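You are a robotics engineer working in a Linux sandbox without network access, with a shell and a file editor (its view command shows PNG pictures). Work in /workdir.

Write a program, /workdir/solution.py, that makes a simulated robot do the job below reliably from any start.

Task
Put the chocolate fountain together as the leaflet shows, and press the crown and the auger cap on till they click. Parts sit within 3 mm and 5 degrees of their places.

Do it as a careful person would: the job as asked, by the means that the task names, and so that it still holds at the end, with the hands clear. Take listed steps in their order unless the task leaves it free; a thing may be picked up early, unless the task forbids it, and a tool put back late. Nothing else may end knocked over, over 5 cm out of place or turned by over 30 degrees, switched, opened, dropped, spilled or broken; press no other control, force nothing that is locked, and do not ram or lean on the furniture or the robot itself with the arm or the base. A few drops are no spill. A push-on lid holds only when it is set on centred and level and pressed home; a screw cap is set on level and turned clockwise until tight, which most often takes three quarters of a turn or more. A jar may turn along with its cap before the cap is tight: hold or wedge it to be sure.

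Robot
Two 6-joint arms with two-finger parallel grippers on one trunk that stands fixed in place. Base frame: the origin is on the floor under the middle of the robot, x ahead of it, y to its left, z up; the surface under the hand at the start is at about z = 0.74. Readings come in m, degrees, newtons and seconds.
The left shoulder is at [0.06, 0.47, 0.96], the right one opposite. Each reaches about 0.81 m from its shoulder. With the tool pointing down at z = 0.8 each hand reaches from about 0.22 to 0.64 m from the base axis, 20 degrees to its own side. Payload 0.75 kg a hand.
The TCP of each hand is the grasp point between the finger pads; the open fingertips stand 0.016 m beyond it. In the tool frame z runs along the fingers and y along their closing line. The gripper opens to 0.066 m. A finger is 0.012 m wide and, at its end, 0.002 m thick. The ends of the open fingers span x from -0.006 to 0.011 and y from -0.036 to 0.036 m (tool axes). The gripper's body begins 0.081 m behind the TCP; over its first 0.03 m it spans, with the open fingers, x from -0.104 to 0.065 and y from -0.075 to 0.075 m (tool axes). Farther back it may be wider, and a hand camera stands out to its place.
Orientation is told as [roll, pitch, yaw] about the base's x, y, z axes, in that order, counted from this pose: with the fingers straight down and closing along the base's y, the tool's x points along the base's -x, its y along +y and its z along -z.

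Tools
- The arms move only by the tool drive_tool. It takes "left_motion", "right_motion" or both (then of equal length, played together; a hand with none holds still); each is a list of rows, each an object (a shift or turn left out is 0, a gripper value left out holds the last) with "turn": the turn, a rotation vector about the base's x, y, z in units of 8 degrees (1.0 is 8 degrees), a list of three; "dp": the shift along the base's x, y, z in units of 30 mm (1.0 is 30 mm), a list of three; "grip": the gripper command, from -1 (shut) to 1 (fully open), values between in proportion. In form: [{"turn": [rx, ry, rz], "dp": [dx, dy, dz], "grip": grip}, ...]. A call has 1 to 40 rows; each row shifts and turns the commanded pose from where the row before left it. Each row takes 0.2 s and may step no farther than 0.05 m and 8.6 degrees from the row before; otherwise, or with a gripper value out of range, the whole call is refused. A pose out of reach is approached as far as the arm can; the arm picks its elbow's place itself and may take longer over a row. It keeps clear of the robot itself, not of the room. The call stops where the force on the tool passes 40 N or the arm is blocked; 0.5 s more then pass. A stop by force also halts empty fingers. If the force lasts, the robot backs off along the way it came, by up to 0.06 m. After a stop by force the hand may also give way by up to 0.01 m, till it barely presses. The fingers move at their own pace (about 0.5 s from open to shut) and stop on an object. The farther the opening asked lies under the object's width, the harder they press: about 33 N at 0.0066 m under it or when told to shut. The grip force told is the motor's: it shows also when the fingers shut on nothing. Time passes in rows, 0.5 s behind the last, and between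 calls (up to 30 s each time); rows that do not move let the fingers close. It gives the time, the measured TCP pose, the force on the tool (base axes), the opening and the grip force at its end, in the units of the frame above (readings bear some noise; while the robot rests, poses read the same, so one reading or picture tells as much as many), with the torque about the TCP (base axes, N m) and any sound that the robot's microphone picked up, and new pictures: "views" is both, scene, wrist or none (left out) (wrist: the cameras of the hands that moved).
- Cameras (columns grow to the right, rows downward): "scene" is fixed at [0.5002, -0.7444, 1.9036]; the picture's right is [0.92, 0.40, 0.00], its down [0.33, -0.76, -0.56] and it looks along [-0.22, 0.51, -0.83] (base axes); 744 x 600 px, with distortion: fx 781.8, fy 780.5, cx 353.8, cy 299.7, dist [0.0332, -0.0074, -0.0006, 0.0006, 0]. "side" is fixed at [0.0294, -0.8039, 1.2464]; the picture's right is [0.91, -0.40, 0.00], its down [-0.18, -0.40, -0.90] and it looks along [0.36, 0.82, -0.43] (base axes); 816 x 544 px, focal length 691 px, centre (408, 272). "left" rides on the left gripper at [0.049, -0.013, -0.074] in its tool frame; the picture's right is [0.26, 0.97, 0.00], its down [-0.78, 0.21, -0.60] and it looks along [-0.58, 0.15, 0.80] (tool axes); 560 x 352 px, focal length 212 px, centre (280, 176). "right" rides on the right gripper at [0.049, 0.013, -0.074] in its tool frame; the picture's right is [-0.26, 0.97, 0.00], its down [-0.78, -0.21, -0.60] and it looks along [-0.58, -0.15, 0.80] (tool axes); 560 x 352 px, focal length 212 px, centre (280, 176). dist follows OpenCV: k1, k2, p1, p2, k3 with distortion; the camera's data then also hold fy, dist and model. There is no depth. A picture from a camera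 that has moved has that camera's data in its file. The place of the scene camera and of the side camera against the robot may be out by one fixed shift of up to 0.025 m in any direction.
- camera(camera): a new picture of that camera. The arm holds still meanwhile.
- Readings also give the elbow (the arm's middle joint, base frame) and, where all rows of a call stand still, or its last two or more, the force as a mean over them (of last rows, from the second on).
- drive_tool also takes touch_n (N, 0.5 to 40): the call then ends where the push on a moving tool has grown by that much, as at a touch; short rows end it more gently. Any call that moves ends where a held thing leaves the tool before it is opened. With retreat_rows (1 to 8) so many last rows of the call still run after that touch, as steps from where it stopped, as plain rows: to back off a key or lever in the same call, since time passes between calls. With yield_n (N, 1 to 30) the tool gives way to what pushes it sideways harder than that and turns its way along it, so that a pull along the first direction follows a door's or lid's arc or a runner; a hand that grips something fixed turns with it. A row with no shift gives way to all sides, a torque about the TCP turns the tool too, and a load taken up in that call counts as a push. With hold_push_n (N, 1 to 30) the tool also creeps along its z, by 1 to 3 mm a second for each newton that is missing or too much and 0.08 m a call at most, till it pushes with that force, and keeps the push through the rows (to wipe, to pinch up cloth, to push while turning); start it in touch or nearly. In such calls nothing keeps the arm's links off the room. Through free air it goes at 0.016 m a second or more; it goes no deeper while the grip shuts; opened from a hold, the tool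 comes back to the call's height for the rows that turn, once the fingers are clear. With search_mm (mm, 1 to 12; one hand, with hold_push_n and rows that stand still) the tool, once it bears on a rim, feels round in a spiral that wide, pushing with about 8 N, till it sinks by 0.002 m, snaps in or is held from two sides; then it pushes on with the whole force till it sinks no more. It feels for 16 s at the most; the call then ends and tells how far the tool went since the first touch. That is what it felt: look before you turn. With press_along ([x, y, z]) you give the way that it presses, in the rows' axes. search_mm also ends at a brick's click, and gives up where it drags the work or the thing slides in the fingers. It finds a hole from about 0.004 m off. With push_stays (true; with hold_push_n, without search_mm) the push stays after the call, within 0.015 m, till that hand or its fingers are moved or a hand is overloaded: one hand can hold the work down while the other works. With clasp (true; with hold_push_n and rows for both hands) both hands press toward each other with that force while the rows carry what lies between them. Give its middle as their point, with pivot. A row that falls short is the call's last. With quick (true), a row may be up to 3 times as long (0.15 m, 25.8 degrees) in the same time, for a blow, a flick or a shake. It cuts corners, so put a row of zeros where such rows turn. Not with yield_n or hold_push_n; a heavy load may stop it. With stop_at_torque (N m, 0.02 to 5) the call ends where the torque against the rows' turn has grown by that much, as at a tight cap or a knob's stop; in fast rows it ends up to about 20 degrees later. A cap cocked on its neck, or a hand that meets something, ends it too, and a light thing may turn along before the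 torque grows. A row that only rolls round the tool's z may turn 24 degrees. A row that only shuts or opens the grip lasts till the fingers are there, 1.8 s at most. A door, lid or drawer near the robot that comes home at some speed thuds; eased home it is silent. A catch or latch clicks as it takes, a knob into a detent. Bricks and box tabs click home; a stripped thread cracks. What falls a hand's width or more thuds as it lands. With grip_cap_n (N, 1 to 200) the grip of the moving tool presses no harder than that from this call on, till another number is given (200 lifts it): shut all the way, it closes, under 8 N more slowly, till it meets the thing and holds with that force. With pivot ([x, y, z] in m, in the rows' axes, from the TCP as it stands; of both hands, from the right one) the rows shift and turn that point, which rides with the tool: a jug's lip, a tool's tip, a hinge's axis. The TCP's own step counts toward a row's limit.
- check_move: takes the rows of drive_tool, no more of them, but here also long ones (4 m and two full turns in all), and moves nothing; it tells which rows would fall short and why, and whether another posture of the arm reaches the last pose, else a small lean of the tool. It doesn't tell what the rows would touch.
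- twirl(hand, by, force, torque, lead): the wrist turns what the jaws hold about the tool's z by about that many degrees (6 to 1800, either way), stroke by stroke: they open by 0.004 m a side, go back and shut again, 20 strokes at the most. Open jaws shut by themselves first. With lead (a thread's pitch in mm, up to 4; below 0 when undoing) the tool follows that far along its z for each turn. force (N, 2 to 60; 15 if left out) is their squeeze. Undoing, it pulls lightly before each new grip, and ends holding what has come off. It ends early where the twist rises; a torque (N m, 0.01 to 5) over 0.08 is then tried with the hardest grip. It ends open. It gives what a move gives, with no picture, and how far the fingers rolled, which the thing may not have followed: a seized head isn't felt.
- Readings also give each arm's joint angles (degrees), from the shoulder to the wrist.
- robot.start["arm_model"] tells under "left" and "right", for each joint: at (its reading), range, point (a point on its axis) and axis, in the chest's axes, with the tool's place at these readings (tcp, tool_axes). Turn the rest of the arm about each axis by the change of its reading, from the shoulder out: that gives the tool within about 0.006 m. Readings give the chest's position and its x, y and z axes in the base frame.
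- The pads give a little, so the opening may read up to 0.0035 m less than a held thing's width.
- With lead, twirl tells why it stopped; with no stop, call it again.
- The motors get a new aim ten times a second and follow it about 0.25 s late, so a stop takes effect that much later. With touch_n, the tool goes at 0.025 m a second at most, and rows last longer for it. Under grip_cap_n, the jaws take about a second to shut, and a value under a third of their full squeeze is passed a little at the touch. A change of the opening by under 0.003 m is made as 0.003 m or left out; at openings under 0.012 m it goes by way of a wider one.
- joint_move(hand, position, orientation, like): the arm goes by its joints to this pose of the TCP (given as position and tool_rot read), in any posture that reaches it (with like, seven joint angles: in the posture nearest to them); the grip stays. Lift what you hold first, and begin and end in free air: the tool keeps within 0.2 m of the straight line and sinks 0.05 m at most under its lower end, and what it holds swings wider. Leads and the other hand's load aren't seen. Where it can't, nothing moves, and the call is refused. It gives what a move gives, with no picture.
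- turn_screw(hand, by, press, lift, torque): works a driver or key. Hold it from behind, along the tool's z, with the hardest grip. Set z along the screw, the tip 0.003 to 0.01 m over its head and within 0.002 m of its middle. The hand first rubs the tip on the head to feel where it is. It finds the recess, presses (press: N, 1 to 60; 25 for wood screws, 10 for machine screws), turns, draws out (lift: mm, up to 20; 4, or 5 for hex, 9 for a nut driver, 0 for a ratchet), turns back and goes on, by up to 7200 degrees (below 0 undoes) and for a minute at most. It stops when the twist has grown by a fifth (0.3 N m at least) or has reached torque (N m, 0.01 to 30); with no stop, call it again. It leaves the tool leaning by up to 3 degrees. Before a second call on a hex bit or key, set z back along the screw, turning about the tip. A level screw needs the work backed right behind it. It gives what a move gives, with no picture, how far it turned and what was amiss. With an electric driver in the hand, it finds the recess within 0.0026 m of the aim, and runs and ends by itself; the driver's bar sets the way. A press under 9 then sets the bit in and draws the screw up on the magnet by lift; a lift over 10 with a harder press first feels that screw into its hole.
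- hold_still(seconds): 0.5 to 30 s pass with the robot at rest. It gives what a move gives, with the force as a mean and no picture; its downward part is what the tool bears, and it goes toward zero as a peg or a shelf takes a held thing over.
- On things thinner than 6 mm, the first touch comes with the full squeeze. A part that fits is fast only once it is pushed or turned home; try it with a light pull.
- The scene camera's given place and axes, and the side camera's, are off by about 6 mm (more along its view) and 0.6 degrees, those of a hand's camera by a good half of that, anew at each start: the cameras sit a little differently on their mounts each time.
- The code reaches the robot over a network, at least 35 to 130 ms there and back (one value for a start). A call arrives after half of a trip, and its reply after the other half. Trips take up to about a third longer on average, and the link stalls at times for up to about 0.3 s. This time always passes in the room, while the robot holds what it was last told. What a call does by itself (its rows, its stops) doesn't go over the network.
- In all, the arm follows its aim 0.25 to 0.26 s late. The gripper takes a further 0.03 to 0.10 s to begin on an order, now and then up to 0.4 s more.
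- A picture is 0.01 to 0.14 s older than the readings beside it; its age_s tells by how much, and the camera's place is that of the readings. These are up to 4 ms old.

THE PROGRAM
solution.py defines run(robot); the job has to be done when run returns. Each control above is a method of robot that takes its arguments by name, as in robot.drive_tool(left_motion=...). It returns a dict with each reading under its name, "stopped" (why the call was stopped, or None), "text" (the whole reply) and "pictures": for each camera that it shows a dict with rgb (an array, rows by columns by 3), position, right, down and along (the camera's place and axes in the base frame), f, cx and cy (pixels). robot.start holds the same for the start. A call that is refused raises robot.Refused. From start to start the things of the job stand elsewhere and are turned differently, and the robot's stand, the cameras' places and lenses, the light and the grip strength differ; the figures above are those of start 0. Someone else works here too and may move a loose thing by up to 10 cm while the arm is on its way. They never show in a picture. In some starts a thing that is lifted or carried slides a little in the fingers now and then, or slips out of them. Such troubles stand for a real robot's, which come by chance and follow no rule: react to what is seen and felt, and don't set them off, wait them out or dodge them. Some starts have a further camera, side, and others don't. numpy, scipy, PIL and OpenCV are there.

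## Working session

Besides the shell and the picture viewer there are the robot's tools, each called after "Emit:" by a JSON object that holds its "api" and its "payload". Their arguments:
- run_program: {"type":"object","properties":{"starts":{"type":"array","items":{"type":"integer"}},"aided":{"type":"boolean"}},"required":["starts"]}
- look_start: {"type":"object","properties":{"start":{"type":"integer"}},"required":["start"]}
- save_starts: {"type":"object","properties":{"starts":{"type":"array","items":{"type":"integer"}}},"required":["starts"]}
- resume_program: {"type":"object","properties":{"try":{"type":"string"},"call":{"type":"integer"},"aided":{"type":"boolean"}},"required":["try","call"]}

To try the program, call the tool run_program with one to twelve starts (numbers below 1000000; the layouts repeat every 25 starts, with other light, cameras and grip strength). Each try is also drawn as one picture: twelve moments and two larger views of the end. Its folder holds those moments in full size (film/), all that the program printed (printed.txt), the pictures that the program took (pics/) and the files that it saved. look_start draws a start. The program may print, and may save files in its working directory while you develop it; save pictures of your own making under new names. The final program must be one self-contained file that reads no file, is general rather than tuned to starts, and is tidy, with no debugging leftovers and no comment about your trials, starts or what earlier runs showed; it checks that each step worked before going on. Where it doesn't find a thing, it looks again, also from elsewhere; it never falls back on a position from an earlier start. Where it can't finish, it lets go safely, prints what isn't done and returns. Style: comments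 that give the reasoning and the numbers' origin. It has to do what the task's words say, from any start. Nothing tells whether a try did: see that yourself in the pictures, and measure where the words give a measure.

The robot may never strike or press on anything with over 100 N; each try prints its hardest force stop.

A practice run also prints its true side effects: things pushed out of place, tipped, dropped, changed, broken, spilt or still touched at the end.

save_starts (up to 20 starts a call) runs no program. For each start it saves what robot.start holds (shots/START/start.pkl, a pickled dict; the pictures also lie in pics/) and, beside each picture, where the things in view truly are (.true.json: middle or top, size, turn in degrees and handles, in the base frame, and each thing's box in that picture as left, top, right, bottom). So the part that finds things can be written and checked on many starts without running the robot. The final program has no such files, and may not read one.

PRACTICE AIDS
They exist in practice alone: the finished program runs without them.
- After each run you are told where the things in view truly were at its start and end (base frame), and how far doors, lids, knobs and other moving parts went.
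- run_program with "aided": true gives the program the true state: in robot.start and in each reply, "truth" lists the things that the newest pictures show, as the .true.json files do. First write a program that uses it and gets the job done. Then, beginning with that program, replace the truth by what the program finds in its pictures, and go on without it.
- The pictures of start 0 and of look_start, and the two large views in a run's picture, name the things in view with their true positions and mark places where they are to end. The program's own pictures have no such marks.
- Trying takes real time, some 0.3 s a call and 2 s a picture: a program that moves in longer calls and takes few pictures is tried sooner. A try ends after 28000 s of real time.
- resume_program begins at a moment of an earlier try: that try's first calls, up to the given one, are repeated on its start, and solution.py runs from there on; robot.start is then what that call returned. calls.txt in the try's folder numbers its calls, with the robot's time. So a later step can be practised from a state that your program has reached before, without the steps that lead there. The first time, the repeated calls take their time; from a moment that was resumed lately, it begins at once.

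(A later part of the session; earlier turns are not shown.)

```bash
cd /workdir && cat src/e_see.py src/f_room.py
```

```text
# ---------------------------------------------------------------------------
# Finding the parts on the table
# ---------------------------------------------------------------------------

TABLE = 0.74
WOOD, PLAIN, DARK, RED, BLUE = range(5)

# What is seen round a standing part: (colour, radius, height) of some rings, in mm.
MARKS = {
    "base": [(PLAIN, 40, 70), (PLAIN, 72, 85), (RED, 45, 30)],
    "bearing": [(BLUE, 9, 8), (WOOD, 22, 0)],
    "auger": [(PLAIN, 5, 12), (PLAIN, 5, 45), (WOOD, 22, 0), (WOOD, 30, 0), (WOOD, 40, 0), (WOOD, 25, 30)],
    "tower": [(DARK, 8, 168), (PLAIN, 20, 40), (WOOD, 36, 0)],
    "large tier": [(PLAIN, 28, 15), (PLAIN, 45, 15), (WOOD, 66, 0)],
    "medium tier": [(PLAIN, 28, 15), (PLAIN, 37, 15), (WOOD, 56, 0)],
    "small tier": [(PLAIN, 21, 30), (PLAIN, 28, 15), (WOOD, 46, 0)],
    "spacer": [(DARK, 21, 8), (WOOD, 5, 0), (WOOD, 33, 0)],
    "crown": [(RED, 12, 15), (RED, 22, 15), (WOOD, 40, 0)],
    "cap": [(DARK, 3, 8), (DARK, 3, 15), (WOOD, 20, 0)],
}
ON_TABLE = [5 * MM, 5 * MM, 0.02 * MM, 0.01 * DEG, 0.01 * DEG, 0.01 * DEG]


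def ramp(value, low, high):
    return np.clip((value - low) / (high - low), 0, 1)


def colours(view):
    """For each pixel how much it looks like each colour, and last whether the fingers leave it free."""
    if "colours" not in view.cache:
        logs = np.log(cv2.GaussianBlur(view.rgb, (0, 0), 0.7) + 0.04)
        # Ratios of the channels hardly change with the light; the wood's own show the camera's cast.
        warm, pale, level = logs[..., 0] - logs[..., 1], logs[..., 1] - logs[..., 2], logs.mean(2)
        woody = (warm > 0.08) & (warm < 0.45) & (pale > 0.17) & (pale < 0.6)
        usual = [np.median(a[woody]) if woody.mean() > 0.02 else b for a, b in ((warm, .21), (pale, .3), (level, -.6))]
        warm, pale, level = warm - usual[0], pale - usual[1], level - usual[2]
        other = ramp(np.hypot(warm, pale), 0.1, 0.24)
        red, blue = ramp(warm - pale, 0.35, 0.7), ramp(-warm - pale, 0.8, 1.2)
        dark = ramp(-level, 0.35, 0.8) * (1 - red) * (1 - blue)
        columns, rows = np.meshgrid(*[np.arange(2, n, 4) for n in view.size])
        R, eye = view.frame.world()
        rays = np.c_[(np.c_[columns.ravel(), rows.ravel()] - view.centre) / view.focal, np.ones(rows.size)]
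        free = cv2.erode(view.clear(eye + rays @ R.T).reshape(rows.shape).astype(np.float32), None)
        view.cache["colours"] = np.dstack([(1 - other) * (1 - dark), other * (1 - red) * (1 - blue) * (1 - dark), dark,
                                           red, blue, cv2.resize(free, tuple(view.size))]).astype(np.float32)
    return view.cache["colours"]


class Chart:
    """Top-down maps of the colours that the views see at some heights over a stretch of the table."""

    CELL = 2.5 * MM

    def __init__(self, views, low, high):
        self.views, self.layers = views, {}
        self.grid = np.stack(np.meshgrid(*[np.arange(a, b, self.CELL) for a, b in zip(low, high)], indexing="ij"), -1)

    def layer(self, height):
        if height not in self.layers:
            points = np.dstack([self.grid, np.full(self.grid.shape[:2], TABLE + height * MM)])
            total, weights = 0, 1e-2
            for view in self.views:
                pixels, way = view.project(points), points - view.frame.world()[1]
                seen = view.sample(pixels, colours(view)[..., :3]), view.sample(pixels, colours(view)[..., 3:])
                # Near and steep views show the most and are hidden the least.
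                weight = seen[1][..., 2] * view.inside(pixels) * way[..., 2] ** 2 / (way ** 2).sum(-1) ** 2
                total, weights = total + weight[..., None] * np.dstack(seen), weights + weight
            self.layers[height] = (total / weights[..., None]).astype(np.float32)
        return self.layers[height]

    def candidates(self, name, count, taken=()):
        """The places, clear of the bodies `taken`, whose colours suit the part best."""
        score = np.ones(self.grid.shape[:2])
        for body in taken:
            score *= np.linalg.norm(self.grid - body.t[:2], axis=-1) > body.shape.radius + 0.5 * SHAPES[name].radius
        for colour, radius, height in MARKS[name]:
            steps = np.arange(-int(radius * MM / self.CELL) - 2, int(radius * MM / self.CELL) + 3)
            ring = np.exp(-(np.hypot(*np.meshgrid(steps, steps)) - radius * MM / self.CELL) ** 2)
            score = score * np.maximum(cv2.filter2D(self.layer(height)[..., colour], -1, ring / ring.sum()), 0)
        score = score ** (1 / len(MARKS[name]))
        found = []
        while len(found) < count and score.max() > 0.1:
            place = self.grid.reshape(-1, 2)[score.argmax()]
            found.append(np.r_[place, TABLE])
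            score = score * (np.linalg.norm(self.grid - place, axis=-1) > 1.2 * SHAPES[name].radius + 5 * MM)
        return found


def standing(name, place, spread=ON_TABLE):
    """A frame for a part that stands on the table; only the auger's turn about its axis shows."""
    body = Frame(t=place, shape=SHAPES[name], spread=np.r_[spread[:5], 0.5 if name == "auger" else spread[5]])
    body.name = name
    return body


def facing(views, body, count):
    """The views that show a body largest."""
    def worth(view):
        points = body.t + np.outer([0.1, 0.5, 0.9], UP * body.shape.height)
        share = (view.inside(view.project(points)) & view.clear(points)).mean()
        return share / np.linalg.norm(points[1] - view.frame.world()[1]) ** 2
    return sorted((view for view in views if worth(view) > 0), key=worth, reverse=True)[:count]


def align(views, body, others, shifts, blur=1.2):
    """Shift a body, and turn it if it is the auger, to where its edges fit best.  Gives how well."""
    start, tried = body.R, []
    for turn in np.arange(0, 360, 60 if isinstance(body.shape, Screw) else 360) * DEG:
        body.R = start @ rot_z(turn)
        tried.append((*best_shift(views, body, others, shifts, blur), body.R))
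    shift, score, body.R = max(tried, key=lambda t: t[1])
    body.t, body.R0 = body.t + shift, body.R0 @ start.T @ body.R
    return score


def across(half, step):
    return lattice(([1, 0, 0], half, step), ([0, 1, 0], half, step))


def sighting(views, name, place, others, within):
    """A part standing near this place, fitted to the views.  Its `merit` is the share of its edges that they show."""
    body = standing(name, place)
    views = facing(views, body, 5)
    align(views, body, others, across(within, max(1.5 * MM, within / 10)))
    body.expect(body.cov)
    fit = Fit(views, [body], others, (3, 2, 1.5))
    found, share = fit.support()
    body.merit = share * found / (found + 6)   # a few points may match by chance
    return body


def apart(a, b):
    """The gap between two parts on the table."""
    return np.linalg.norm((a.t - b.t)[:2]) - a.shape.radius - b.shape.radius


class Calibration(Fit):
    """A fit in which the hands' poses err as the joints' offsets do: one step of a Kalman filter.

    `scatter` is how far each view's pose may be off beyond that (shift, turn).
    """

    def __init__(self, views, base, bodies, blocks, reaches, scatter):
        self.rig = views[0].arm.rig
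        self.H = np.zeros((6 * len(views) + 6, 15))
        self.H[-6:-3, 12:] = np.eye(3)
        for i, view in enumerate(views):
            j = 6 * self.rig.arms.index(view.arm)
            view.tool.R0, view.tool.t0, J = forward(view.arm.shoulder, view.read + view.arm.offset)
            self.H[6 * i:6 * i + 6, j:j + 6] = J
        noise = np.r_[np.tile(np.repeat(scatter, 3), len(views)), [0.01 * MM] * 3, [0.01 * DEG] * 3]
        self.expected = self.H @ self.rig.doubt @ self.H.T + np.diag(noise ** 2)
        super().__init__(views, bodies, blocks, reaches, ([view.tool for view in views] + [base], self.expected))

    def accept(self):
        """Take over what the fit has shown of the offsets and the base."""
        n = len(self.expected)
        gain = self.rig.doubt @ self.H.T @ np.linalg.inv(self.expected)
        change = gain @ np.concatenate([frame.offset() for frame in self.free[:n // 6]])
        self.rig.doubt = self.rig.doubt - gain @ (self.expected - self.cov[:n, :n]) @ gain.T
        for arm, more in zip(self.rig.arms, change[:12].reshape(2, 6)):
            arm.offset = arm.offset + more
        self.free[n // 6 - 1].expect(None)


FAR_VIEWS, NEAR_VIEWS = (0.7 * MM, 0.25 * DEG), (0.12 * MM, 0.06 * DEG)
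WORK_AREA = (0.15, -0.62), (0.66, 0.56)   # as far as the hands can work


def find_base(views):
    """Find the base, and shift the views so that they agree on it."""
    best, base = 0, None
    for place in Chart(views, *WORK_AREA).candidates("base", 10):
        body = standing("base", place)
        score = align(facing(views, body, 8), body, [], across(24 * MM, 4 * MM), blur=3.0)
        if score > best:
            best, base = score, body
    if base is None:
        return None
    base.expect(ON_TABLE)
    for view in facing(views, base, len(views)):
        R = view.frame.world()[0]
        # The wrist's offsets turn a view by up to 0.12 rad.
        shifts = np.linalg.norm(base.t - view.tool.t) * lattice((R[:, 0], 0.12, 0.006), (R[:, 1], 0.12, 0.006))
        shift, score = best_shift([view], base, [], shifts)
        view.tool.t = view.tool.t - shift * (score > 0.27)
    return base if Calibration(views, base, [base], [], (6, 5, 4, 3, 2, 2), FAR_VIEWS).support()[1] > 0.3 else None


def find_parts(views, names, known, least=0.3):
    """The named parts as far as the views show them; no two get the same place."""
    chart, wanted, found = Chart(views, *WORK_AREA), list(names), []
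    for count in (3, 15):
        seen = [sighting(views, name, place, known + found, 5 * MM + 0.2 * SHAPES[name].radius)
                for name in SHAPES if name in wanted for place in chart.candidates(name, count, known + found)]
        for body in sorted(seen, key=lambda body: -body.merit):
            if body.name in wanted and body.merit > least and all(apart(body, b) > -8 * MM for b in found + known):
                wanted.remove(body.name)
                found.append(body)
    return found


# ---------------------------------------------------------------------------
# Room for the hands
# ---------------------------------------------------------------------------

def skin(corners, spacing):
    """Points on the surface of the convex solid with these corners (mm)."""
    corners, points = np.array(corners, float), {}
    for a, b, c in corners[ConvexHull(corners).simplices]:
        n = int(max(np.linalg.norm([a - b, b - c, c - a], axis=1)) / spacing) + 1
        for i, j in zip(*np.triu_indices(n + 1)):
            point = a + i / n * (b - a) + (n - j) / n * (c - a)
            points.setdefault(tuple(np.round(point / spacing)), point)
    return np.vstack([corners, list(points.values())]) * MM


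def box(x, y, z):
    return [[a, b, c] for a in x for b in y for c in z]


FINGER_SKIN = np.vstack([skin(FINGER_BLADE, 8), skin(FINGER_KNUCKLE, 14)])
# The fingers' rail, the housings on either side of it, and the motors up to the wrist.
BODY_SKIN = np.vstack([skin(box((-30, 30), (-75, 75), (-81, -115)), 14),
                       skin(box((-104, -30), (-28, 28), (-96, -150)), 12),
                       skin(box((30, 65), (-25, 25), (-81, -111)), 14),
                       skin(box((-40, 40), (-45, 45), (-115, -240)), 22)])
DISTANCES = {}


def distances(shape):
    """The distance from a part in mm, tabled by radius and by height from 100 mm under its foot."""
    if shape not in DISTANCES:
        free = np.ones((400, 200), np.uint8)
        cv2.fillPoly(free, [np.round(shape.rz / MM + [0, 100]).astype(np.int32)], 0)
        if isinstance(shape, Screw):
            free[100:100 + round(shape.high / MM), :round(shape.radius / MM) + 1] = 0
        DISTANCES[shape] = cv2.distanceTransform(free, cv2.DIST_L2, cv2.DIST_MASK_PRECISE)
    return DISTANCES[shape]


def distance(points, bodies):
    """The least distance of the points from these bodies; anything over 0.1 m counts as that."""
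    least = 0.1
    for body in bodies:
        R, t = body.world()
        local = (points - t) @ R / MM
        radius, height = np.hypot(local[:, 0], local[:, 1]) + 0.5, local[:, 2] + 100.5
        near = (radius < 200) & (height >= 0) & (height < 400)
        if near.any():
            least = min(least, distances(body.shape)[height[near].astype(int), radius[near].astype(int)].min() * MM)
    return least


def hull_points(body):
    """Points round a part, in its parent's frame."""
    turns = np.arange(12) * 30 * DEG
    heights = np.linspace(0, body.shape.height, 2 + int(body.shape.height / 0.02))
    ring = body.shape.radius * np.c_[np.cos(turns), np.sin(turns), 0 * turns]
    return (ring + heights[:, None, None] * UP).reshape(-1, 3) @ body.R.T + body.t


class Room:
    """What stands on the table, and how far a hand stays from it."""

    LEAFLET_TOP = TABLE + 0.27
    PLATFORM = 0.17, 0.835   # front edge and top of the plate that the arms stand on

    def __init__(self, base, loose):
        self.base, self.loose, self.mounted = base, loose, []
        # Leaflets stand behind the parts.  No more is taken to be free than the parts themselves show.
        self.back = np.full(2, base.t[0] + base.shape.radius + 12 * MM)
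        self.left = self.right = base.t[1]
        for body in loose:
            self.widen(body)

    def widen(self, body):
        side = int(body.t[1] > 0)
        self.back[side] = max(self.back[side], body.t[0] + body.shape.radius + 18 * MM)
        self.left, self.right = max(self.left, body.t[1]), min(self.right, body.t[1])

    def fountain(self):
        return [self.base] + self.mounted

    def bodies(self):
        return self.fountain() + self.loose

    def bounds(self, points):
        """The least distance of the points from the leaflets and the platform."""
        x, y, z = points.T
        # The right leaflet leans away from the robot, the left one towards it.
        right = np.maximum((self.back[0] - x) * 0.85 + (z - TABLE) * 0.5, y - 0.02)
        left = np.maximum(self.back[1] - x, -0.02 - y)
        leaflets = np.maximum(np.minimum(left, right), z - self.LEAFLET_TOP)
        return min(leaflets.min(), np.maximum(x - self.PLATFORM[0], z - self.PLATFORM[1]).min())

    def clearance(self, arm, path, opening, load=None, held=None, touched=()):
        """The least gap round a hand and its load along a path of joint angles.

        The fingers may touch the body that they are to hold (`held`) and the
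        table; their tips may also touch the bodies that are `touched`.
        """
        finger = FINGER_SKIN + [0, opening / 2, 0]
        finger = np.vstack([finger, finger * [1, -1, 1]])
        at_tip = finger[:, 2] > -8 * MM
        tips = np.vstack([finger[at_tip]] + ([hull_points(load)] if load else []))
        poses = [forward(arm.shoulder, q)[:2] for q in path]
        tips, shanks, body = (np.vstack([points @ R.T + t for R, t in poses])
                              for points in (tips, finger[~at_tip], BODY_SKIN))
        others = [b for b in self.bodies() if b is not held]
        return min(distance(tips, [b for b in others if b not in touched]), distance(shanks, others),
                   distance(body, self.bodies()), self.bounds(np.vstack([tips, shanks, body])),
                   body[:, 2].min() - TABLE + 4 * MM)

    def route(self, arm, start, end, point, opening, load=None):
        """Joint angles from one (place, attitude) up, across and down to another, and their clearance up there."""
        best = None, -1
        for z in np.arange(max(start[0][2], end[0][2]), 1.15, 0.025):
            a, b = np.r_[start[0][:2], z], np.r_[end[0][:2], z]
            # The way across is made without yaw, and with less tilt where the arm is too cramped for it.
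            for keep in ([1, 1, 0], [0.5, 1, 0]):
                stops = [start, (a, start[1]), (a, start[1] * keep), (b, end[1] * keep), (b, end[1]), end]
                legs = [arm.line(p, q, point) for p, q in zip(stops, stops[1:])]
                if all(good for _, good in legs):
                    clearance = self.clearance(arm, sum((path for path, _ in legs[1:4]), []), opening, load)
                    if clearance > best[1] + MM:
                        best = sum((path for path, _ in legs), []), clearance
                    break
            if best[1] > 25 * MM:
                break
        return best
```

```bash
cd /workdir && cat dev/e6.py dev/rec.py dev/play.py dev/plan2.py dev/det1.py
```

```text
PAD = np.array([4.3, 0, 11]) * MM
# width, grip heights, tilt
HOLD={'bearing':(27,[8],30),'auger':(27,[100,120],40),'tower':(36,[90,110],55),'large tier':(46,[25],48),'spacer':(46,[8.5],40),
'medium tier':(46,[25],40),'small tier':(46,[25],40),'crown':(52,[20],35),'cap':(18,[12],35)}
# name, seat, highest thing to pass over, mouth
STEPS=[('bearing',78,102,102),('auger',86,102,102),('tower',66,264,220),('large tier',106,264,234),('spacer',136,264,234),('medium tier',148,264,234),('spacer',178,264,234),('small tier',190,264,234),('crown',223,264,253),('cap',248,264,264)]
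SURVEY=((12,.22,1.04,0),(45,.24,1.04,0),(64,.36,1.04,5),(60,.47,1.04,0),(58,.42,1.04,30),(38,.33,1.04,22),(12,.30,1.04,15))
NAME={'fountain base':'base','auger bearing':'bearing','fountain auger':'auger','fountain tower':'tower','tier spacer':'spacer','fountain crown':'crown','auger cap':'cap'}
LEVEL=np.zeros(3)
def polar(a,az,r,z): az=az*DEG*SIDE[a.name]; return np.r_[a.shoulder[:2]+r*np.array([np.cos(az),np.sin(az)]),z]
def mm(v): return np.round(np.asarray(v)*1e3,1).tolist()
def lean(R): return np.round(R[:2,2]/DEG,1).tolist()
class Job:
    def __init__(s,robot):
        s.rig=Rig(robot); s.arms=s.rig.arms; s.step=0
    def true(s,name):
        return [(t['centre'],t['tilt']) for t in s.rig.reading.get('truth',[]) if NAME.get(t['name'],t['name'])==name]
    def survey(s):
        views=[]; T={}
        def note():
            for t in s.rig.reading['truth']:
                if NAME.get(t['name'],t['name']) in SHAPES: T[t['name'],round(t['centre'][0],2),round(t['centre'][1],2)]=t
        note()
        for a in s.arms: a.swing(backward(a.shoulder,polar(a,15,.22,1.07),LEVEL)[0]); a.attitude=LEVEL
        for a in s.arms:
            for az,r,z,t in SURVEY:
                a.move(polar(a,az,r,z),np.array([t*DEG,0,0])); views.append(a.look()); note()
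            a.move(polar(a,15,.22,1.07),LEVEL)
        B=[standing(NAME.get(t['name'],t['name']),np.r_[t['centre'][:2],TABLE]) for t in T.values()]
        base=[b for b in B if b.name=='base'][0]; B.remove(base)
        for view in facing(views, base, len(views)):
            R = view.frame.world()[0]
            d = np.linalg.norm(base.t - view.tool.t)
            shift, score = best_shift([view], base, [], d * lattice((R[:, 0], 0.07, 0.005), (R[:, 1], 0.07, 0.005)))
            view.tool.t = view.tool.t - shift * (score > 0.2)
        Calibration(views,base,[base],[],(6,5,4,3,2,2),FAR_VIEWS)
        for b in B: align(facing(views,b,5),b,[base],across(9*MM,1.5*MM))
        f=Calibration(views,base,[base]+B,[],(4,3,2,2,1.5),FAR_VIEWS); f.accept(); print('offsets',np.round([a.offset/DEG for a in s.arms],1).tolist(),'support %.2f'%f.support()[1])
        s.room=Room(base,B)
    def route(s,arm,start,end,point,opening,load=None,meant=()):
        best=None,-1
        for z in np.arange(max(start[0][2],end[0][2]),1.13,.03):
            a,b=np.r_[start[0][:2],z],np.r_[end[0][:2],z]
            stops=[start,(a,start[1]),(a,start[1]*[1,1,0]),(b,end[1]*[1,1,0]),(b,end[1]),end]
            legs=[arm.line(p,q,point) for p,q in zip(stops,stops[1:])]
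            if not all(g for _,g in legs): continue
            room=s.room.clearance(arm,[q for p,_ in legs[1:4] for q in p],opening,load)
            if room>best[1]: best=[q for (p,_),u,v in zip(legs,stops,stops[1:]) if not (np.allclose(u[0],v[0]) and np.allclose(u[1],v[1])) for q in p],room
            if room>.025: break
        return best
    def travel(s,arm,place,attitude,point=TCP,load=None,**k):
        path,room=s.route(arm,(arm.where(point),arm.attitude),(place,attitude),point,arm.opening(),load)
        if room<.012: print('  tight route',mm(room))
        arm.attitude=np.array(attitude)
        if path: return arm.follow(path,**k)
    def park(s,arm):
        if np.linalg.norm(arm.where()-polar(arm,15,.22,1.07))>.02: s.travel(arm,polar(arm,15,.22,1.07),LEVEL,opening=WIDEST)
    def at_table(s,arm,body,h,at):
        room=s.room; p=body.t+h*UP; w=min(WIDEST,HOLD[body.name][0]*MM+.018)
        q,ok=backward(arm.shoulder,p,at,PAD)
        if not ok: return -1
        c=room.clearance(arm,[q],w,None,[body])
        if c<.005: return c
        hover=p-.045*forward(arm.shoulder,q)[0][:,2]; top=np.r_[p[:2],max(1.03,p[2]+.05)]; over=np.r_[hover[:2],top[2]]
        P=[]; flat=at*[1,1,0]
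        for a,b in (((over,flat),(over,at)),((over,at),(hover,at)),((hover,at),(p,at)),((p,at),(top,at)),((top,at),(top,flat))):
            q,ok=arm.line(a,b,PAD,.03)
            if not ok: return -1
            P+=q
        return room.clearance(arm,P,w,None,[body])
    def at_seat(s,arm,step,h,tilt):
        name,seat,over,mouth=step; room=s.room
        p=room.base.t+(seat*MM+h)*UP; top=room.base.t+((over+10)*MM+h)*UP; at=(tilt,0,0)
        q,ok=arm.line((top,at),(p,at),PAD,.03)
        if not ok: return -1
        me=Frame(t=p-h*UP,shape=SHAPES[name]); room.mounted.append(me)
        c=room.clearance(arm,q[-1:],HOLD[name][0]*MM+.012,None,room.fountain()); room.mounted.pop()
        return min(c,room.clearance(arm,q,HOLD[name][0]*MM,None,room.fountain()))
    def plan(s,step):
        name=step[0]; _,H,t0=HOLD[name]
        S={(arm,h*MM,t):s.at_seat(arm,step,h*MM,t*DEG) for arm in s.arms for h in H for t in range(t0-20,t0+21,5)}
        opts=sorted([(abs(t-t0)+abs(y)*.3,arm,h,np.radians([t,0,y]),body) for (arm,h,t),c in S.items() if c>.008 for y in (0,20,-20,40,-40,60,-60,80,-80) for body in s.room.loose if body.name==name],key=lambda o:o[0])
        best=(-9,)
        for _,arm,h,at,body in opts:
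            c=s.at_table(arm,body,h,at)
            if c>best[0]: best=(c,arm,h,at,body)
            if c>.010: break
        return best
    def pick(s,arm,body,h,at):
        room=s.room; w=min(WIDEST,HOLD[body.name][0]*MM+.018)
        z=forward(arm.shoulder,backward(arm.shoulder,body.t+h*UP,at,PAD)[0])[0][:,2]
        s.travel(arm,body.t+h*UP-.045*z,at,PAD,opening=WIDEST)
        view=arm.look(); others=[b for b in room.bodies() if b is not body]; old=body.t
        sc=align([view],body,others,across(12*MM,1*MM))
        body.expect([5*MM,5*MM,1*MM,.3*DEG,.3*DEG,.5 if body.name=='auger' else 1e-4])
        f=Fit([view],[body],others,(4,3,2,1.5)); print('  hover: moved',mm(body.t-old),'score %.2f support %.2f'%(sc,f.support()[1]),s.true(body.name))
        arm.move(body.t+h*UP+2*MM*UP,at,PAD,step=.012,opening=w); arm.settle(body.t+h*UP,at,PAD,within=1*MM,tries=2)
        print('  miss',mm(arm.where(PAD)-body.t-h*UP),end=' ')
        r=arm.grip(0); print('width',mm(arm.opening()),r[arm.name+'_grasp_force'])
        R,t=arm.pose(); held=Frame(R.T@body.R,R.T@(body.t-t),shape=body.shape); held.name=body.name; held.t[1]-=(held.t+held.R[:,2]*h)[1]
        room.loose.remove(body)
        r=arm.move(arm.where(PAD)+.04*UP,at,PAD,step=.012); 
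        s.see_held(arm,held,[]); return held
    def loosen(s,held,shift,turn):
        A=np.eye(6); A[:3,3:]=np.cross(np.eye(3),held.t-PAD).T
        cov=A@np.diag(np.r_[shift,shift/2,shift,[turn]*3]**2)@A.T
        if held.name=='auger': cov[3:,3:]+=.2**2*np.outer(held.R[:,2],held.R[:,2])
        held.expect(cov)
    def see_held(s,arm,held,more):
        view=arm.look(); held.parent=view.tool; s.loosen(held,2*MM,3*DEG)
        f=Fit([view],[held],(),(8,6,4,3,2,1.5))
        print('  in hand: shift',mm(held.t-held.t0),'support %.2f'%f.support()[1],'lean',lean(held.world()[0]),'width',mm(arm.opening()),s.true(held.name))
    def observe(s,bodies,held=None,holder=None,reaches=(8,6,4,3,2,1.5),views=None):
        room=s.room; views=views or [a.look() for a in s.arms]
        for i,(a,v) in enumerate(zip(s.arms,views)):
            far=1 if a.seen_at is None else min(1,np.linalg.norm(v.read-a.seen_at)/.5)
            s.rig.doubt[6*i:6*i+6,6*i:6*i+6]+=np.diag(np.radians([.06,.1,.1,.25,.25,.25])**2)*(far+.05); a.seen_at=v.read
            if a is holder: held.parent=v.tool
        s.rig.doubt[12:14,12:14]+=np.eye(2)*(.2*MM)**2
        both=views[0].fingers+views[1].fingers
        for v in views: v.fingers=both
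        old=[a.offset for a in s.arms]
        f=Calibration(views,room.base,bodies,room.loose,reaches,NEAR_VIEWS); f.accept(); s.fit=f; f.moved=[v.tool.offset() for v in views]
        return f
    def watch(s,arm,z):
        p=s.room.base.t*[1,1,0]+z*UP; best=None
        for tilt,d in ((50,.135),(42,.15),(35,.17),(28,.19)):
            at=np.radians([tilt,0,0]); q,ok=backward(arm.shoulder,p,at,d*UP); c=s.room.clearance(arm,[q],WIDEST) if ok else -1
            if best is None or c>best[0]: best=c,at,d
            if c>.025: break
        R,t,_=forward(arm.shoulder,backward(arm.shoulder,p,best[1],best[2]*UP)[0]); s.travel(arm,t,best[1])
    def measure(s,arm,held,spread=(1*MM,1*DEG)):
        room=s.room; s.loosen(held,*spread)
        f=s.observe([held]+room.fountain(),held,arm)
        R,t=held.world(); B,b=room.base.world(); T=s.true(held.name); Tb=s.true('base')
        tr=min([(np.linalg.norm(np.subtract(c,t)),mm(np.subtract(c,Tb[0][0])+[0,0,.051]-R[:,2]*held.shape.height/2),k) for c,k in T])[1:] if T and Tb else ''
        print('  see',mm(B.T@(t-b)),lean(B.T@R),'true',*tr,'inn',*[mm(m[:3]) for m in f.moved],'sup',' '.join('%.2f'%f.support(x,v)[1] for x in (held,room.base) for v in f.views))
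    def place(s,arm,held,step):
        name,seat,over,mouth=step; room=s.room; other=s.arms[s.arms.index(arm)-1]
        def att(): return np.array(upright(held.R[:,2]))
        def axis(z):
            guide=room.mounted[1 if name in('tower','crown','cap') else 2].world()[1] if len(room.mounted)>1 else room.base.t
            return np.r_[guide[:2],room.base.t[2]+z*MM]
        def height(): return (arm.where(held.t)[2]-room.base.t[2])/MM
        def sink(z):
            r=arm.shift((z-height())*MM*UP,held.t); e=arm.where(held.t)-axis(z)
            print('  z %.0f'%z,mm(e),r['stopped'] or '',r.get('sound',''),end=''); return e[2]
        held.parent=None
        s.travel(arm,axis(over+12),att(),held.t,load=held)
        s.watch(other,TABLE+mouth*MM)
        s.measure(arm,held,(1.5*MM,2*DEG))
        np.set_printoptions(suppress=True,linewidth=200)
        o=arm.outward(room.base.t); B=np.c_[o,np.cross(UP,o),UP]
        tip=lambda: (lambda R,t: t+R[:,2]*.178)(*room.mounted[1].world())
        def arc(): d=arm.rates(held.t)[0][:,1]; return d/-d[2], -1/d[2]
        def miss():
            p=arm.where(held.t); d,_=arc(); return p+d*(p[2]-tip()[2])-tip()
        def dip(by): return arm.nudge(np.eye(6)[1]*arc()[1]*by,1+int(abs(by)/.005))
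        def state(): return mm((arm.where(held.t)-tip())@B)
        def aimat(off,within):
            for k in range(7):
                m=miss()-off
                if np.linalg.norm(m[:2])<within: break
                S=arm.rates(held.t)[0]; d,_=arc(); S=S+np.outer(d,S[2])
                A=np.vstack([S[:2][:,[3,4]],.005*np.eye(2)]); c=np.linalg.lstsq(A,np.r_[-m[:2],0,0],rcond=None)[0]
                arm.nudge(np.r_[0,0,0,np.clip(c,-1.2*DEG,1.2*DEG),0])
                if arm.where(held.t)[2]-tip()[2]<1.5*MM: dip(-4*MM)
            return k
        arm.settle(axis(mouth+8),att(),held.t,within=1.2*MM,tries=2,step=.008); s.measure(arm,held)
        for n in range(16):
            h=arm.where(held.t)[2]-tip()[2]
            for k in range(3):
                if h<3*MM: dip(h-6*MM); h=arm.where(held.t)[2]-tip()[2]
            k=aimat(np.zeros(3),.45*MM); print(n,'trims',k,'hover',state(),'miss',mm(miss()@B)[:2],end=' ')
            dip(arm.where(held.t)[2]-tip()[2]+4*MM); print('->',state(),end=' ')
            if arm.where(held.t)[2]-tip()[2]>-2*MM: dip(3*MM); print('->',state(),end=' ')
            print()
            if n%5==0: s.measure(arm,held,(.5*MM,.5*DEG))
        for off in ([2,0],[0,2],[-2,0]):
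            arm.swing(backward(arm.shoulder,axis(mouth+25),att(),held.t)[0]) if off!=[2,0] else None
            arm.settle(axis(mouth+8),att(),held.t,within=1.2*MM,tries=2,step=.008); s.measure(arm,held)
            aimat(B[:,:2]@off*MM,.6*MM); dip(arm.where(held.t)[2]-tip()[2]+1*MM); print('rest',state())
            r=s.rig.call('drive_tool',**{arm.name+'_motion':[dict(STILL)]*2},hold_push_n=5,search_mm=4,press_along=[0,0,-1])
            print('search',state(),r['time_s'],r['stopped'],r[arm.name+'_force'],r['text'].split('\n')[-1][:150]); s.measure(arm,held)
            s.rig.call('drive_tool',**{arm.name+'_motion':[{'dp':[0,0,.3]}]*8}); print('up',state())
        raise SystemExit
    def work(s):
        if not hasattr(s,'room'): s.survey()
        while s.step<LAST:
            checkpoint(s); step=STEPS[s.step]
            c,arm,h,at,body=s.plan(step); print(step[0],arm.name,mm(h),np.degrees(at).round().tolist(),'room',mm(c))
            s.park(s.arms[s.arms.index(arm)-1])
            held=s.pick(arm,body,h,at); s.place(arm,held,step); s.step+=1
        checkpoint(s)
        for a in s.arms: s.park(a)
LAST=10
def run(robot): Job(robot).work()


# ---- development only ----
import pickle as _pk, time as _time, traceback as _tb, os as _os, sys as _sys
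RESUME = None
_G = globals()
def _ids():
    d = {'shape:' + k: v for k, v in SHAPES.items()}
    d.update({'finger:%d%d' % (s, i): FINGER_BLOCKS[s][i] for s in (-1, 1) for i in (0, 1)})
    d.update({'class:' + k: v for k, v in _G.items() if isinstance(v, type) and v.__module__ == Frame.__module__})
    return d
def save_state(job, path):
    ids = {id(v): k for k, v in _ids().items()}; ids[id(job.rig.robot)] = 'robot'
    class P(_pk.Pickler):
        def persistent_id(s, o): return ids.get(id(o)) or ('none' if isinstance(o, (View, Fit)) else None)
        def reducer_override(s, o):
            if id(type(o)) in ids: return (object.__new__, (type(o),), o.__dict__) if hasattr(o, '__dict__') and not isinstance(o, tuple) else (type(o), tuple(o))
            return NotImplemented
    pics = job.rig.reading.pop('pictures', None)
    with open(path, 'wb') as f: P(f).dump(job)
    job.rig.reading['pictures'] = pics
def load_state(path, robot):
    ids = _ids(); ids['robot'] = robot; ids['none'] = None
    class U(_pk.Unpickler):
        def persistent_load(s, k): return ids[k]
    with open(path, 'rb') as f: return U(f).load()
def checkpoint(job):
    r = job.rig.robot
    if isinstance(r, Rec):
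        n = len(r.log) - 1 + r.first; save_state(job, 'state_%d.pkl' % n); print('[call %d]' % n, end=' ')
class Rec:
    def __init__(s, robot):
        s.r = robot; s.start = robot.start; s.Refused = robot.Refused; s.log = [('start', {}, s.pack(robot.start))]; s.first = 0
    def pack(s, r):
        r = dict(r)
        if r.get('pictures'): r['pictures'] = {k: dict(p, rgb=cv2.imencode('.png', np.asarray(p['rgb']))[1]) for k, p in r['pictures'].items()}
        return r
    def __getattr__(s, n):
        def f(**k):
            r = getattr(s.r, n)(**k); s.log.append((n, k, s.pack(r))); return r
        return f
    def save(s): _pk.dump(s.log, open('log.pkl', 'wb'))
_main = run
def run(robot):
    r = Rec(robot)
    try:
        if RESUME:
            r.first = RESUME[1]; load_state('/workdir/runs/%s/state_%d.pkl' % RESUME, r).work()
        else: _main(r)
    except (Exception, SystemExit): _tb.print_exc()
    finally: r.save()
"""offline replay of the present build against a logged try: play(run, call) -> job, with FITS collected"""
import sys,glob,pickle,json,os
sys.path.insert(0,'/workdir/dev')
exec(compile(open(os.environ.get('SOL','/workdir/solution.py')).read(),'solution.py','exec'))
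from zoom import zoom
from mont import mont
np.set_printoptions(suppress=True,linewidth=200)
def bgr(v): return (v.rgb[:,:,::-1]*255).astype(np.uint8)
def overlay(fit,view,s=3,box=None,gamma=.8,bodies=None,pad=12):
    d=[];P=[]
    for m in fit.matches:
        if m['view'] is view and (bodies is None or m['body'] in bodies):
            ok=m['clear']*np.exp(-(m.get('rest',m['offset'])/.8)**2); px=m['pixels']
            d+=[(p,(0,255,0) if o>.5 else (0,255,255) if o>.15 else (0,0,255)) for p,o in zip(px,ok)]; P.append(px)
    if box is None:
        if not P: return bgr(view)
        P=np.vstack(P); box=np.r_[np.maximum(P.min(0)-pad,0),np.minimum(P.max(0)+pad,view.size)].astype(int)
    if s>20: s=min(8,s/max(box[2]-box[0],box[3]-box[1]))
    return zoom(bgr(view),*box,s,gamma,0,d)
def unpack(r):
    r=dict(r)
    if r.get('pictures'): r['pictures']={k:dict(p,rgb=cv2.imdecode(p['rgb'],1)) for k,p in r['pictures'].items()}
    return r
class Done(BaseException): pass
def rundir(name): return sorted(glob.glob(f'/workdir/runs/{name}*' if '_' not in name else f'/workdir/runs/{name}'))[-1]
def log(name): return pickle.load(open(rundir(name)+'/log.pkl','rb'))
class Tape:
    Refused=RuntimeError
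    def __init__(s,name,call=0,last=1e9):
        s.dir=rundir(name); s.L=log(name); first=min([int(f.split('_')[-1][:-4]) for f in glob.glob(s.dir+'/state_*.pkl')]+[1e9]) if 'RESUME = (' in open(s.dir+'/solution.py').read() else 0
        s.first=first; s.i=call-first; s.start=unpack(s.L[0][2]); s.last=last-first
    def __getattr__(s,n):
        def f(**k):
            if s.i+1>=len(s.L) or s.i>=s.last: raise Done
            if n!='camera':
                if s.L[s.i+1][0]=='camera': return {'stopped':None,'text':'',**{a:b for l in s.L[max(0,s.i-3):s.i+1] for a,b in l[2].items() if a!='pictures'}}
                s.i+=1; return unpack(s.L[s.i][2])
            r={}
            while True:
                s.i+=1
                if s.i>=len(s.L): raise Done
                r.update(s.L[s.i][2])
                if s.L[s.i][0]=='camera' and s.L[s.i][1]==k: return unpack(r)
        return f
FITS=[]; _init=Fit.__init__
def _hook(self,*a,**k):
    _init(self,*a,**k); FITS.append(self)
    if 'TAPE' in globals(): self.call=TAPE.i+TAPE.first
Fit.__init__=_hook
def play(name,call=0,last=1e9,prep=None):
    global TAPE; TAPE=t=Tape(name,call,last); job=None
    try:
        job=load_state(f'{t.dir}/state_{call}.pkl',t) if call else Job(t)
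        if prep: prep(job)
        job.work()
    except (Done,SystemExit): pass
    return job
def show(fits,cols=2,s=760,out='/workdir/pics/m.png',**k):
    mont([overlay(f,v,s,**k) for f in fits for v in f.views],cols,out,1,[f'{getattr(f,"call","")} {getattr(getattr(v,"arm",0),"name","")} {f.support(None,v)[1]:.2f}' for f in fits for v in f.views])
from vis import *
import time
class A:
    line=Arm.line; outward=Arm.outward
    def __init__(s,n): s.name=n; s.shoulder=SHOULDER*[1,-SIDE[n],1]
arms=[A('left'),A('right')]
for k in range(5):
    p=np.array([.4,.1,.8]); at=np.random.rand(3)*[1,.3,1]; pt=np.random.rand(3)*.05; q,ok=backward(arms[0].shoulder,p,at,pt); R,t,_=forward(arms[0].shoulder,q); assert np.allclose(t+R@pt,p) and np.isclose(np.arccos(-R[2,2]),at[0])
mm=lambda v:(v[:2]*1e3).round().astype(int).tolist()
PAD=np.array([4.3,0,11])*MM
G={'bearing':(27,[8],30,102),'auger':(27,[100,120],40,102),'tower':(36,[90,110],55,264),'large tier':(46,[25],48,264),'spacer':(46,[8.5],40,264),
'medium tier':(46,[25],40,264),'small tier':(46,[25],40,264),'crown':(52,[20],35,264),'cap':(18,[12],35,264)}
ORDER=['bearing','auger','tower','large tier','spacer','medium tier','spacer','small tier','crown','cap']
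SEAT=[78,86,66,106,136,148,178,190,225,253]
def at_table(room,arm,body,h,tilt,yaw):
    p=body.t+h*UP; w=min(WIDEST,G[body.name][0]*MM+.018); at=(tilt,0,yaw)
    q,ok=backward(arm.shoulder,p,at,PAD)
    if not ok: return -1
    c=room.clearance(arm,[q],w,None,[body])
    if c<.005: return c
    hover=p-.045*forward(arm.shoulder,q)[0][:,2]; top=np.r_[p[:2],max(1.03,p[2]+.05)]; over=np.r_[hover[:2],top[2]]
    P=[];
    for a,b in (((over,(tilt,0,0)),(over,at)),((over,at),(hover,at)),((hover,at),(p,at)),((p,at),(top,at)),((top,at),(top,(tilt,0,0)))):
        q,ok=arm.line(a,b,PAD,.03)
        if not ok: return -1
        P+=q
    return room.clearance(arm,P,w,None,[body])
def at_seat(room,arm,name,seat,h,tilt):
    p=room.base.t+(seat*MM+h)*UP; top=room.base.t+((G[name][3]+10)*MM+h)*UP; at=(tilt,0,0)
    q,ok=arm.line((top,at),(p,at),PAD,.03)
    if not ok: return -1
    me=Frame(t=p-h*UP,shape=SHAPES[name]); room.mounted.append(me)
    c=room.clearance(arm,q[-1:],G[name][0]*MM+.012,None,room.fountain()); room.mounted.pop()
    return min(c,room.clearance(arm,q,G[name][0]*MM,None,room.fountain()))
YAWS=[0]+[s*y for y in range(15,166,15) for s in (1,-1)]
for n in (0,2,4,5,6,9,13,14,19,20):
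    B=[standing(nm,np.r_[c,TABLE]) for nm,c in true_parts(n)]
    base=[b for b in B if b.name=='base'][0]; B.remove(base); room=Room(base,B); out=[]
    for name,seat in zip(ORDER,SEAT):
        S={(arm,h,t):at_seat(room,arm,name,seat,h*MM,t*DEG) for arm in arms for h in G[name][1] for t in range(0,76,5)}
        opts=sorted([(abs(t-G[name][2])+abs(y)*.3,i,j,arm,h,t,y,body) for i,((arm,h,t),c) in enumerate(S.items()) if c>.008 for y in YAWS for j,body in enumerate(room.loose) if body.name==name],key=lambda o:o[0])
        best=(-9,)
        for _,_,_,arm,h,t,y,body in opts:
            c=at_table(room,arm,body,h*MM,t*DEG,y*DEG)
            if c>best[0]: best=(c,arm,h,t,y,body)
            if c>.010: break
        c,arm,h,t,y,body=best
        out.append(('%s%d/%d'%(arm.name[0],t,y))+('' if c>.01 else '**%s %.0f**'%(name[:3],c*1e3)))
        if c<.01:
            print('   ',n,name,body.t[:2],'base',base.t[:2],'seat tilts',{a.name:[t for (b,h_,t),c_ in S.items() if b is a and c_>.008 and h_==G[name][1][0]][::1][0::100]+[t for (b,h_,t),c_ in S.items() if b is a and c_>.008][-1:] for a in arms},'near',[(b.name,mm(b.t-body.t)) for b in room.loose if 0<np.linalg.norm(b.t-body.t)<.15],'back',room.back.round(3))
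            o=sorted([(round(at_table(room,a,body,h*MM,t*DEG,y*DEG)*1e3),a.name[0],t,y) for a in arms for t in range(0,71,10) for y in YAWS])[::-1]; print('       any:',o[:4])
        room.loose.remove(body); room.mounted.append(Frame(t=base.t+seat*MM*UP,shape=SHAPES[name]))
    print(n,' '.join(out),flush=True)
from vis import *
import time
ORDER=['bearing','auger','tower','large tier','spacer','medium tier','spacer','small tier','crown','cap']
_s=sighting; SEEN=[]
def sighting(*a): b=_s(*a); SEEN.append(b); return b
for name in sys.argv[1:]:
    rp=Replay(name); rig=Rig(rp); V=logged_views(rp,rig,0,40)[:14]; t0=time.time(); T=true_parts(rp.n)
    base=find_base(V); t1=time.time()
    if base is None: print(name,'NO BASE'); continue
    def err(b): return min(np.linalg.norm(b.t[:2]-c) for n,c in T if n==b.name)*1e3
    def rep(P): return ' '.join('%s %.0f/%.2f'%(b.name[:3],err(b),b.merit) for b in P)+' | false '+' '.join('%s %.2f'%(b.name[:3],b.merit) for b in sorted(SEEN,key=lambda b:-b.merit) if err(b)>15 and b.merit>.2)
    SEEN.clear(); P=find_parts(V,ORDER,[base],.25); t2=time.time(); print(name,len(P),rep(P))
    for b in P: b.expect(b.cov)
    Calibration(V,base,[base]+P,[],(6,5,4,3,2),FAR_VIEWS); t3=time.time()
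    SEEN.clear(); P=find_parts(V,ORDER,[base]); t4=time.time()
    f=Calibration(V,base,[base]+P,[],(3,2,1.5),FAR_VIEWS); f.accept()
    print('   ',len(P),'base %.1f'%err(base),rep(P),'t',np.diff([t0,t1,t2,t3,t4]).round(1),flush=True)
```

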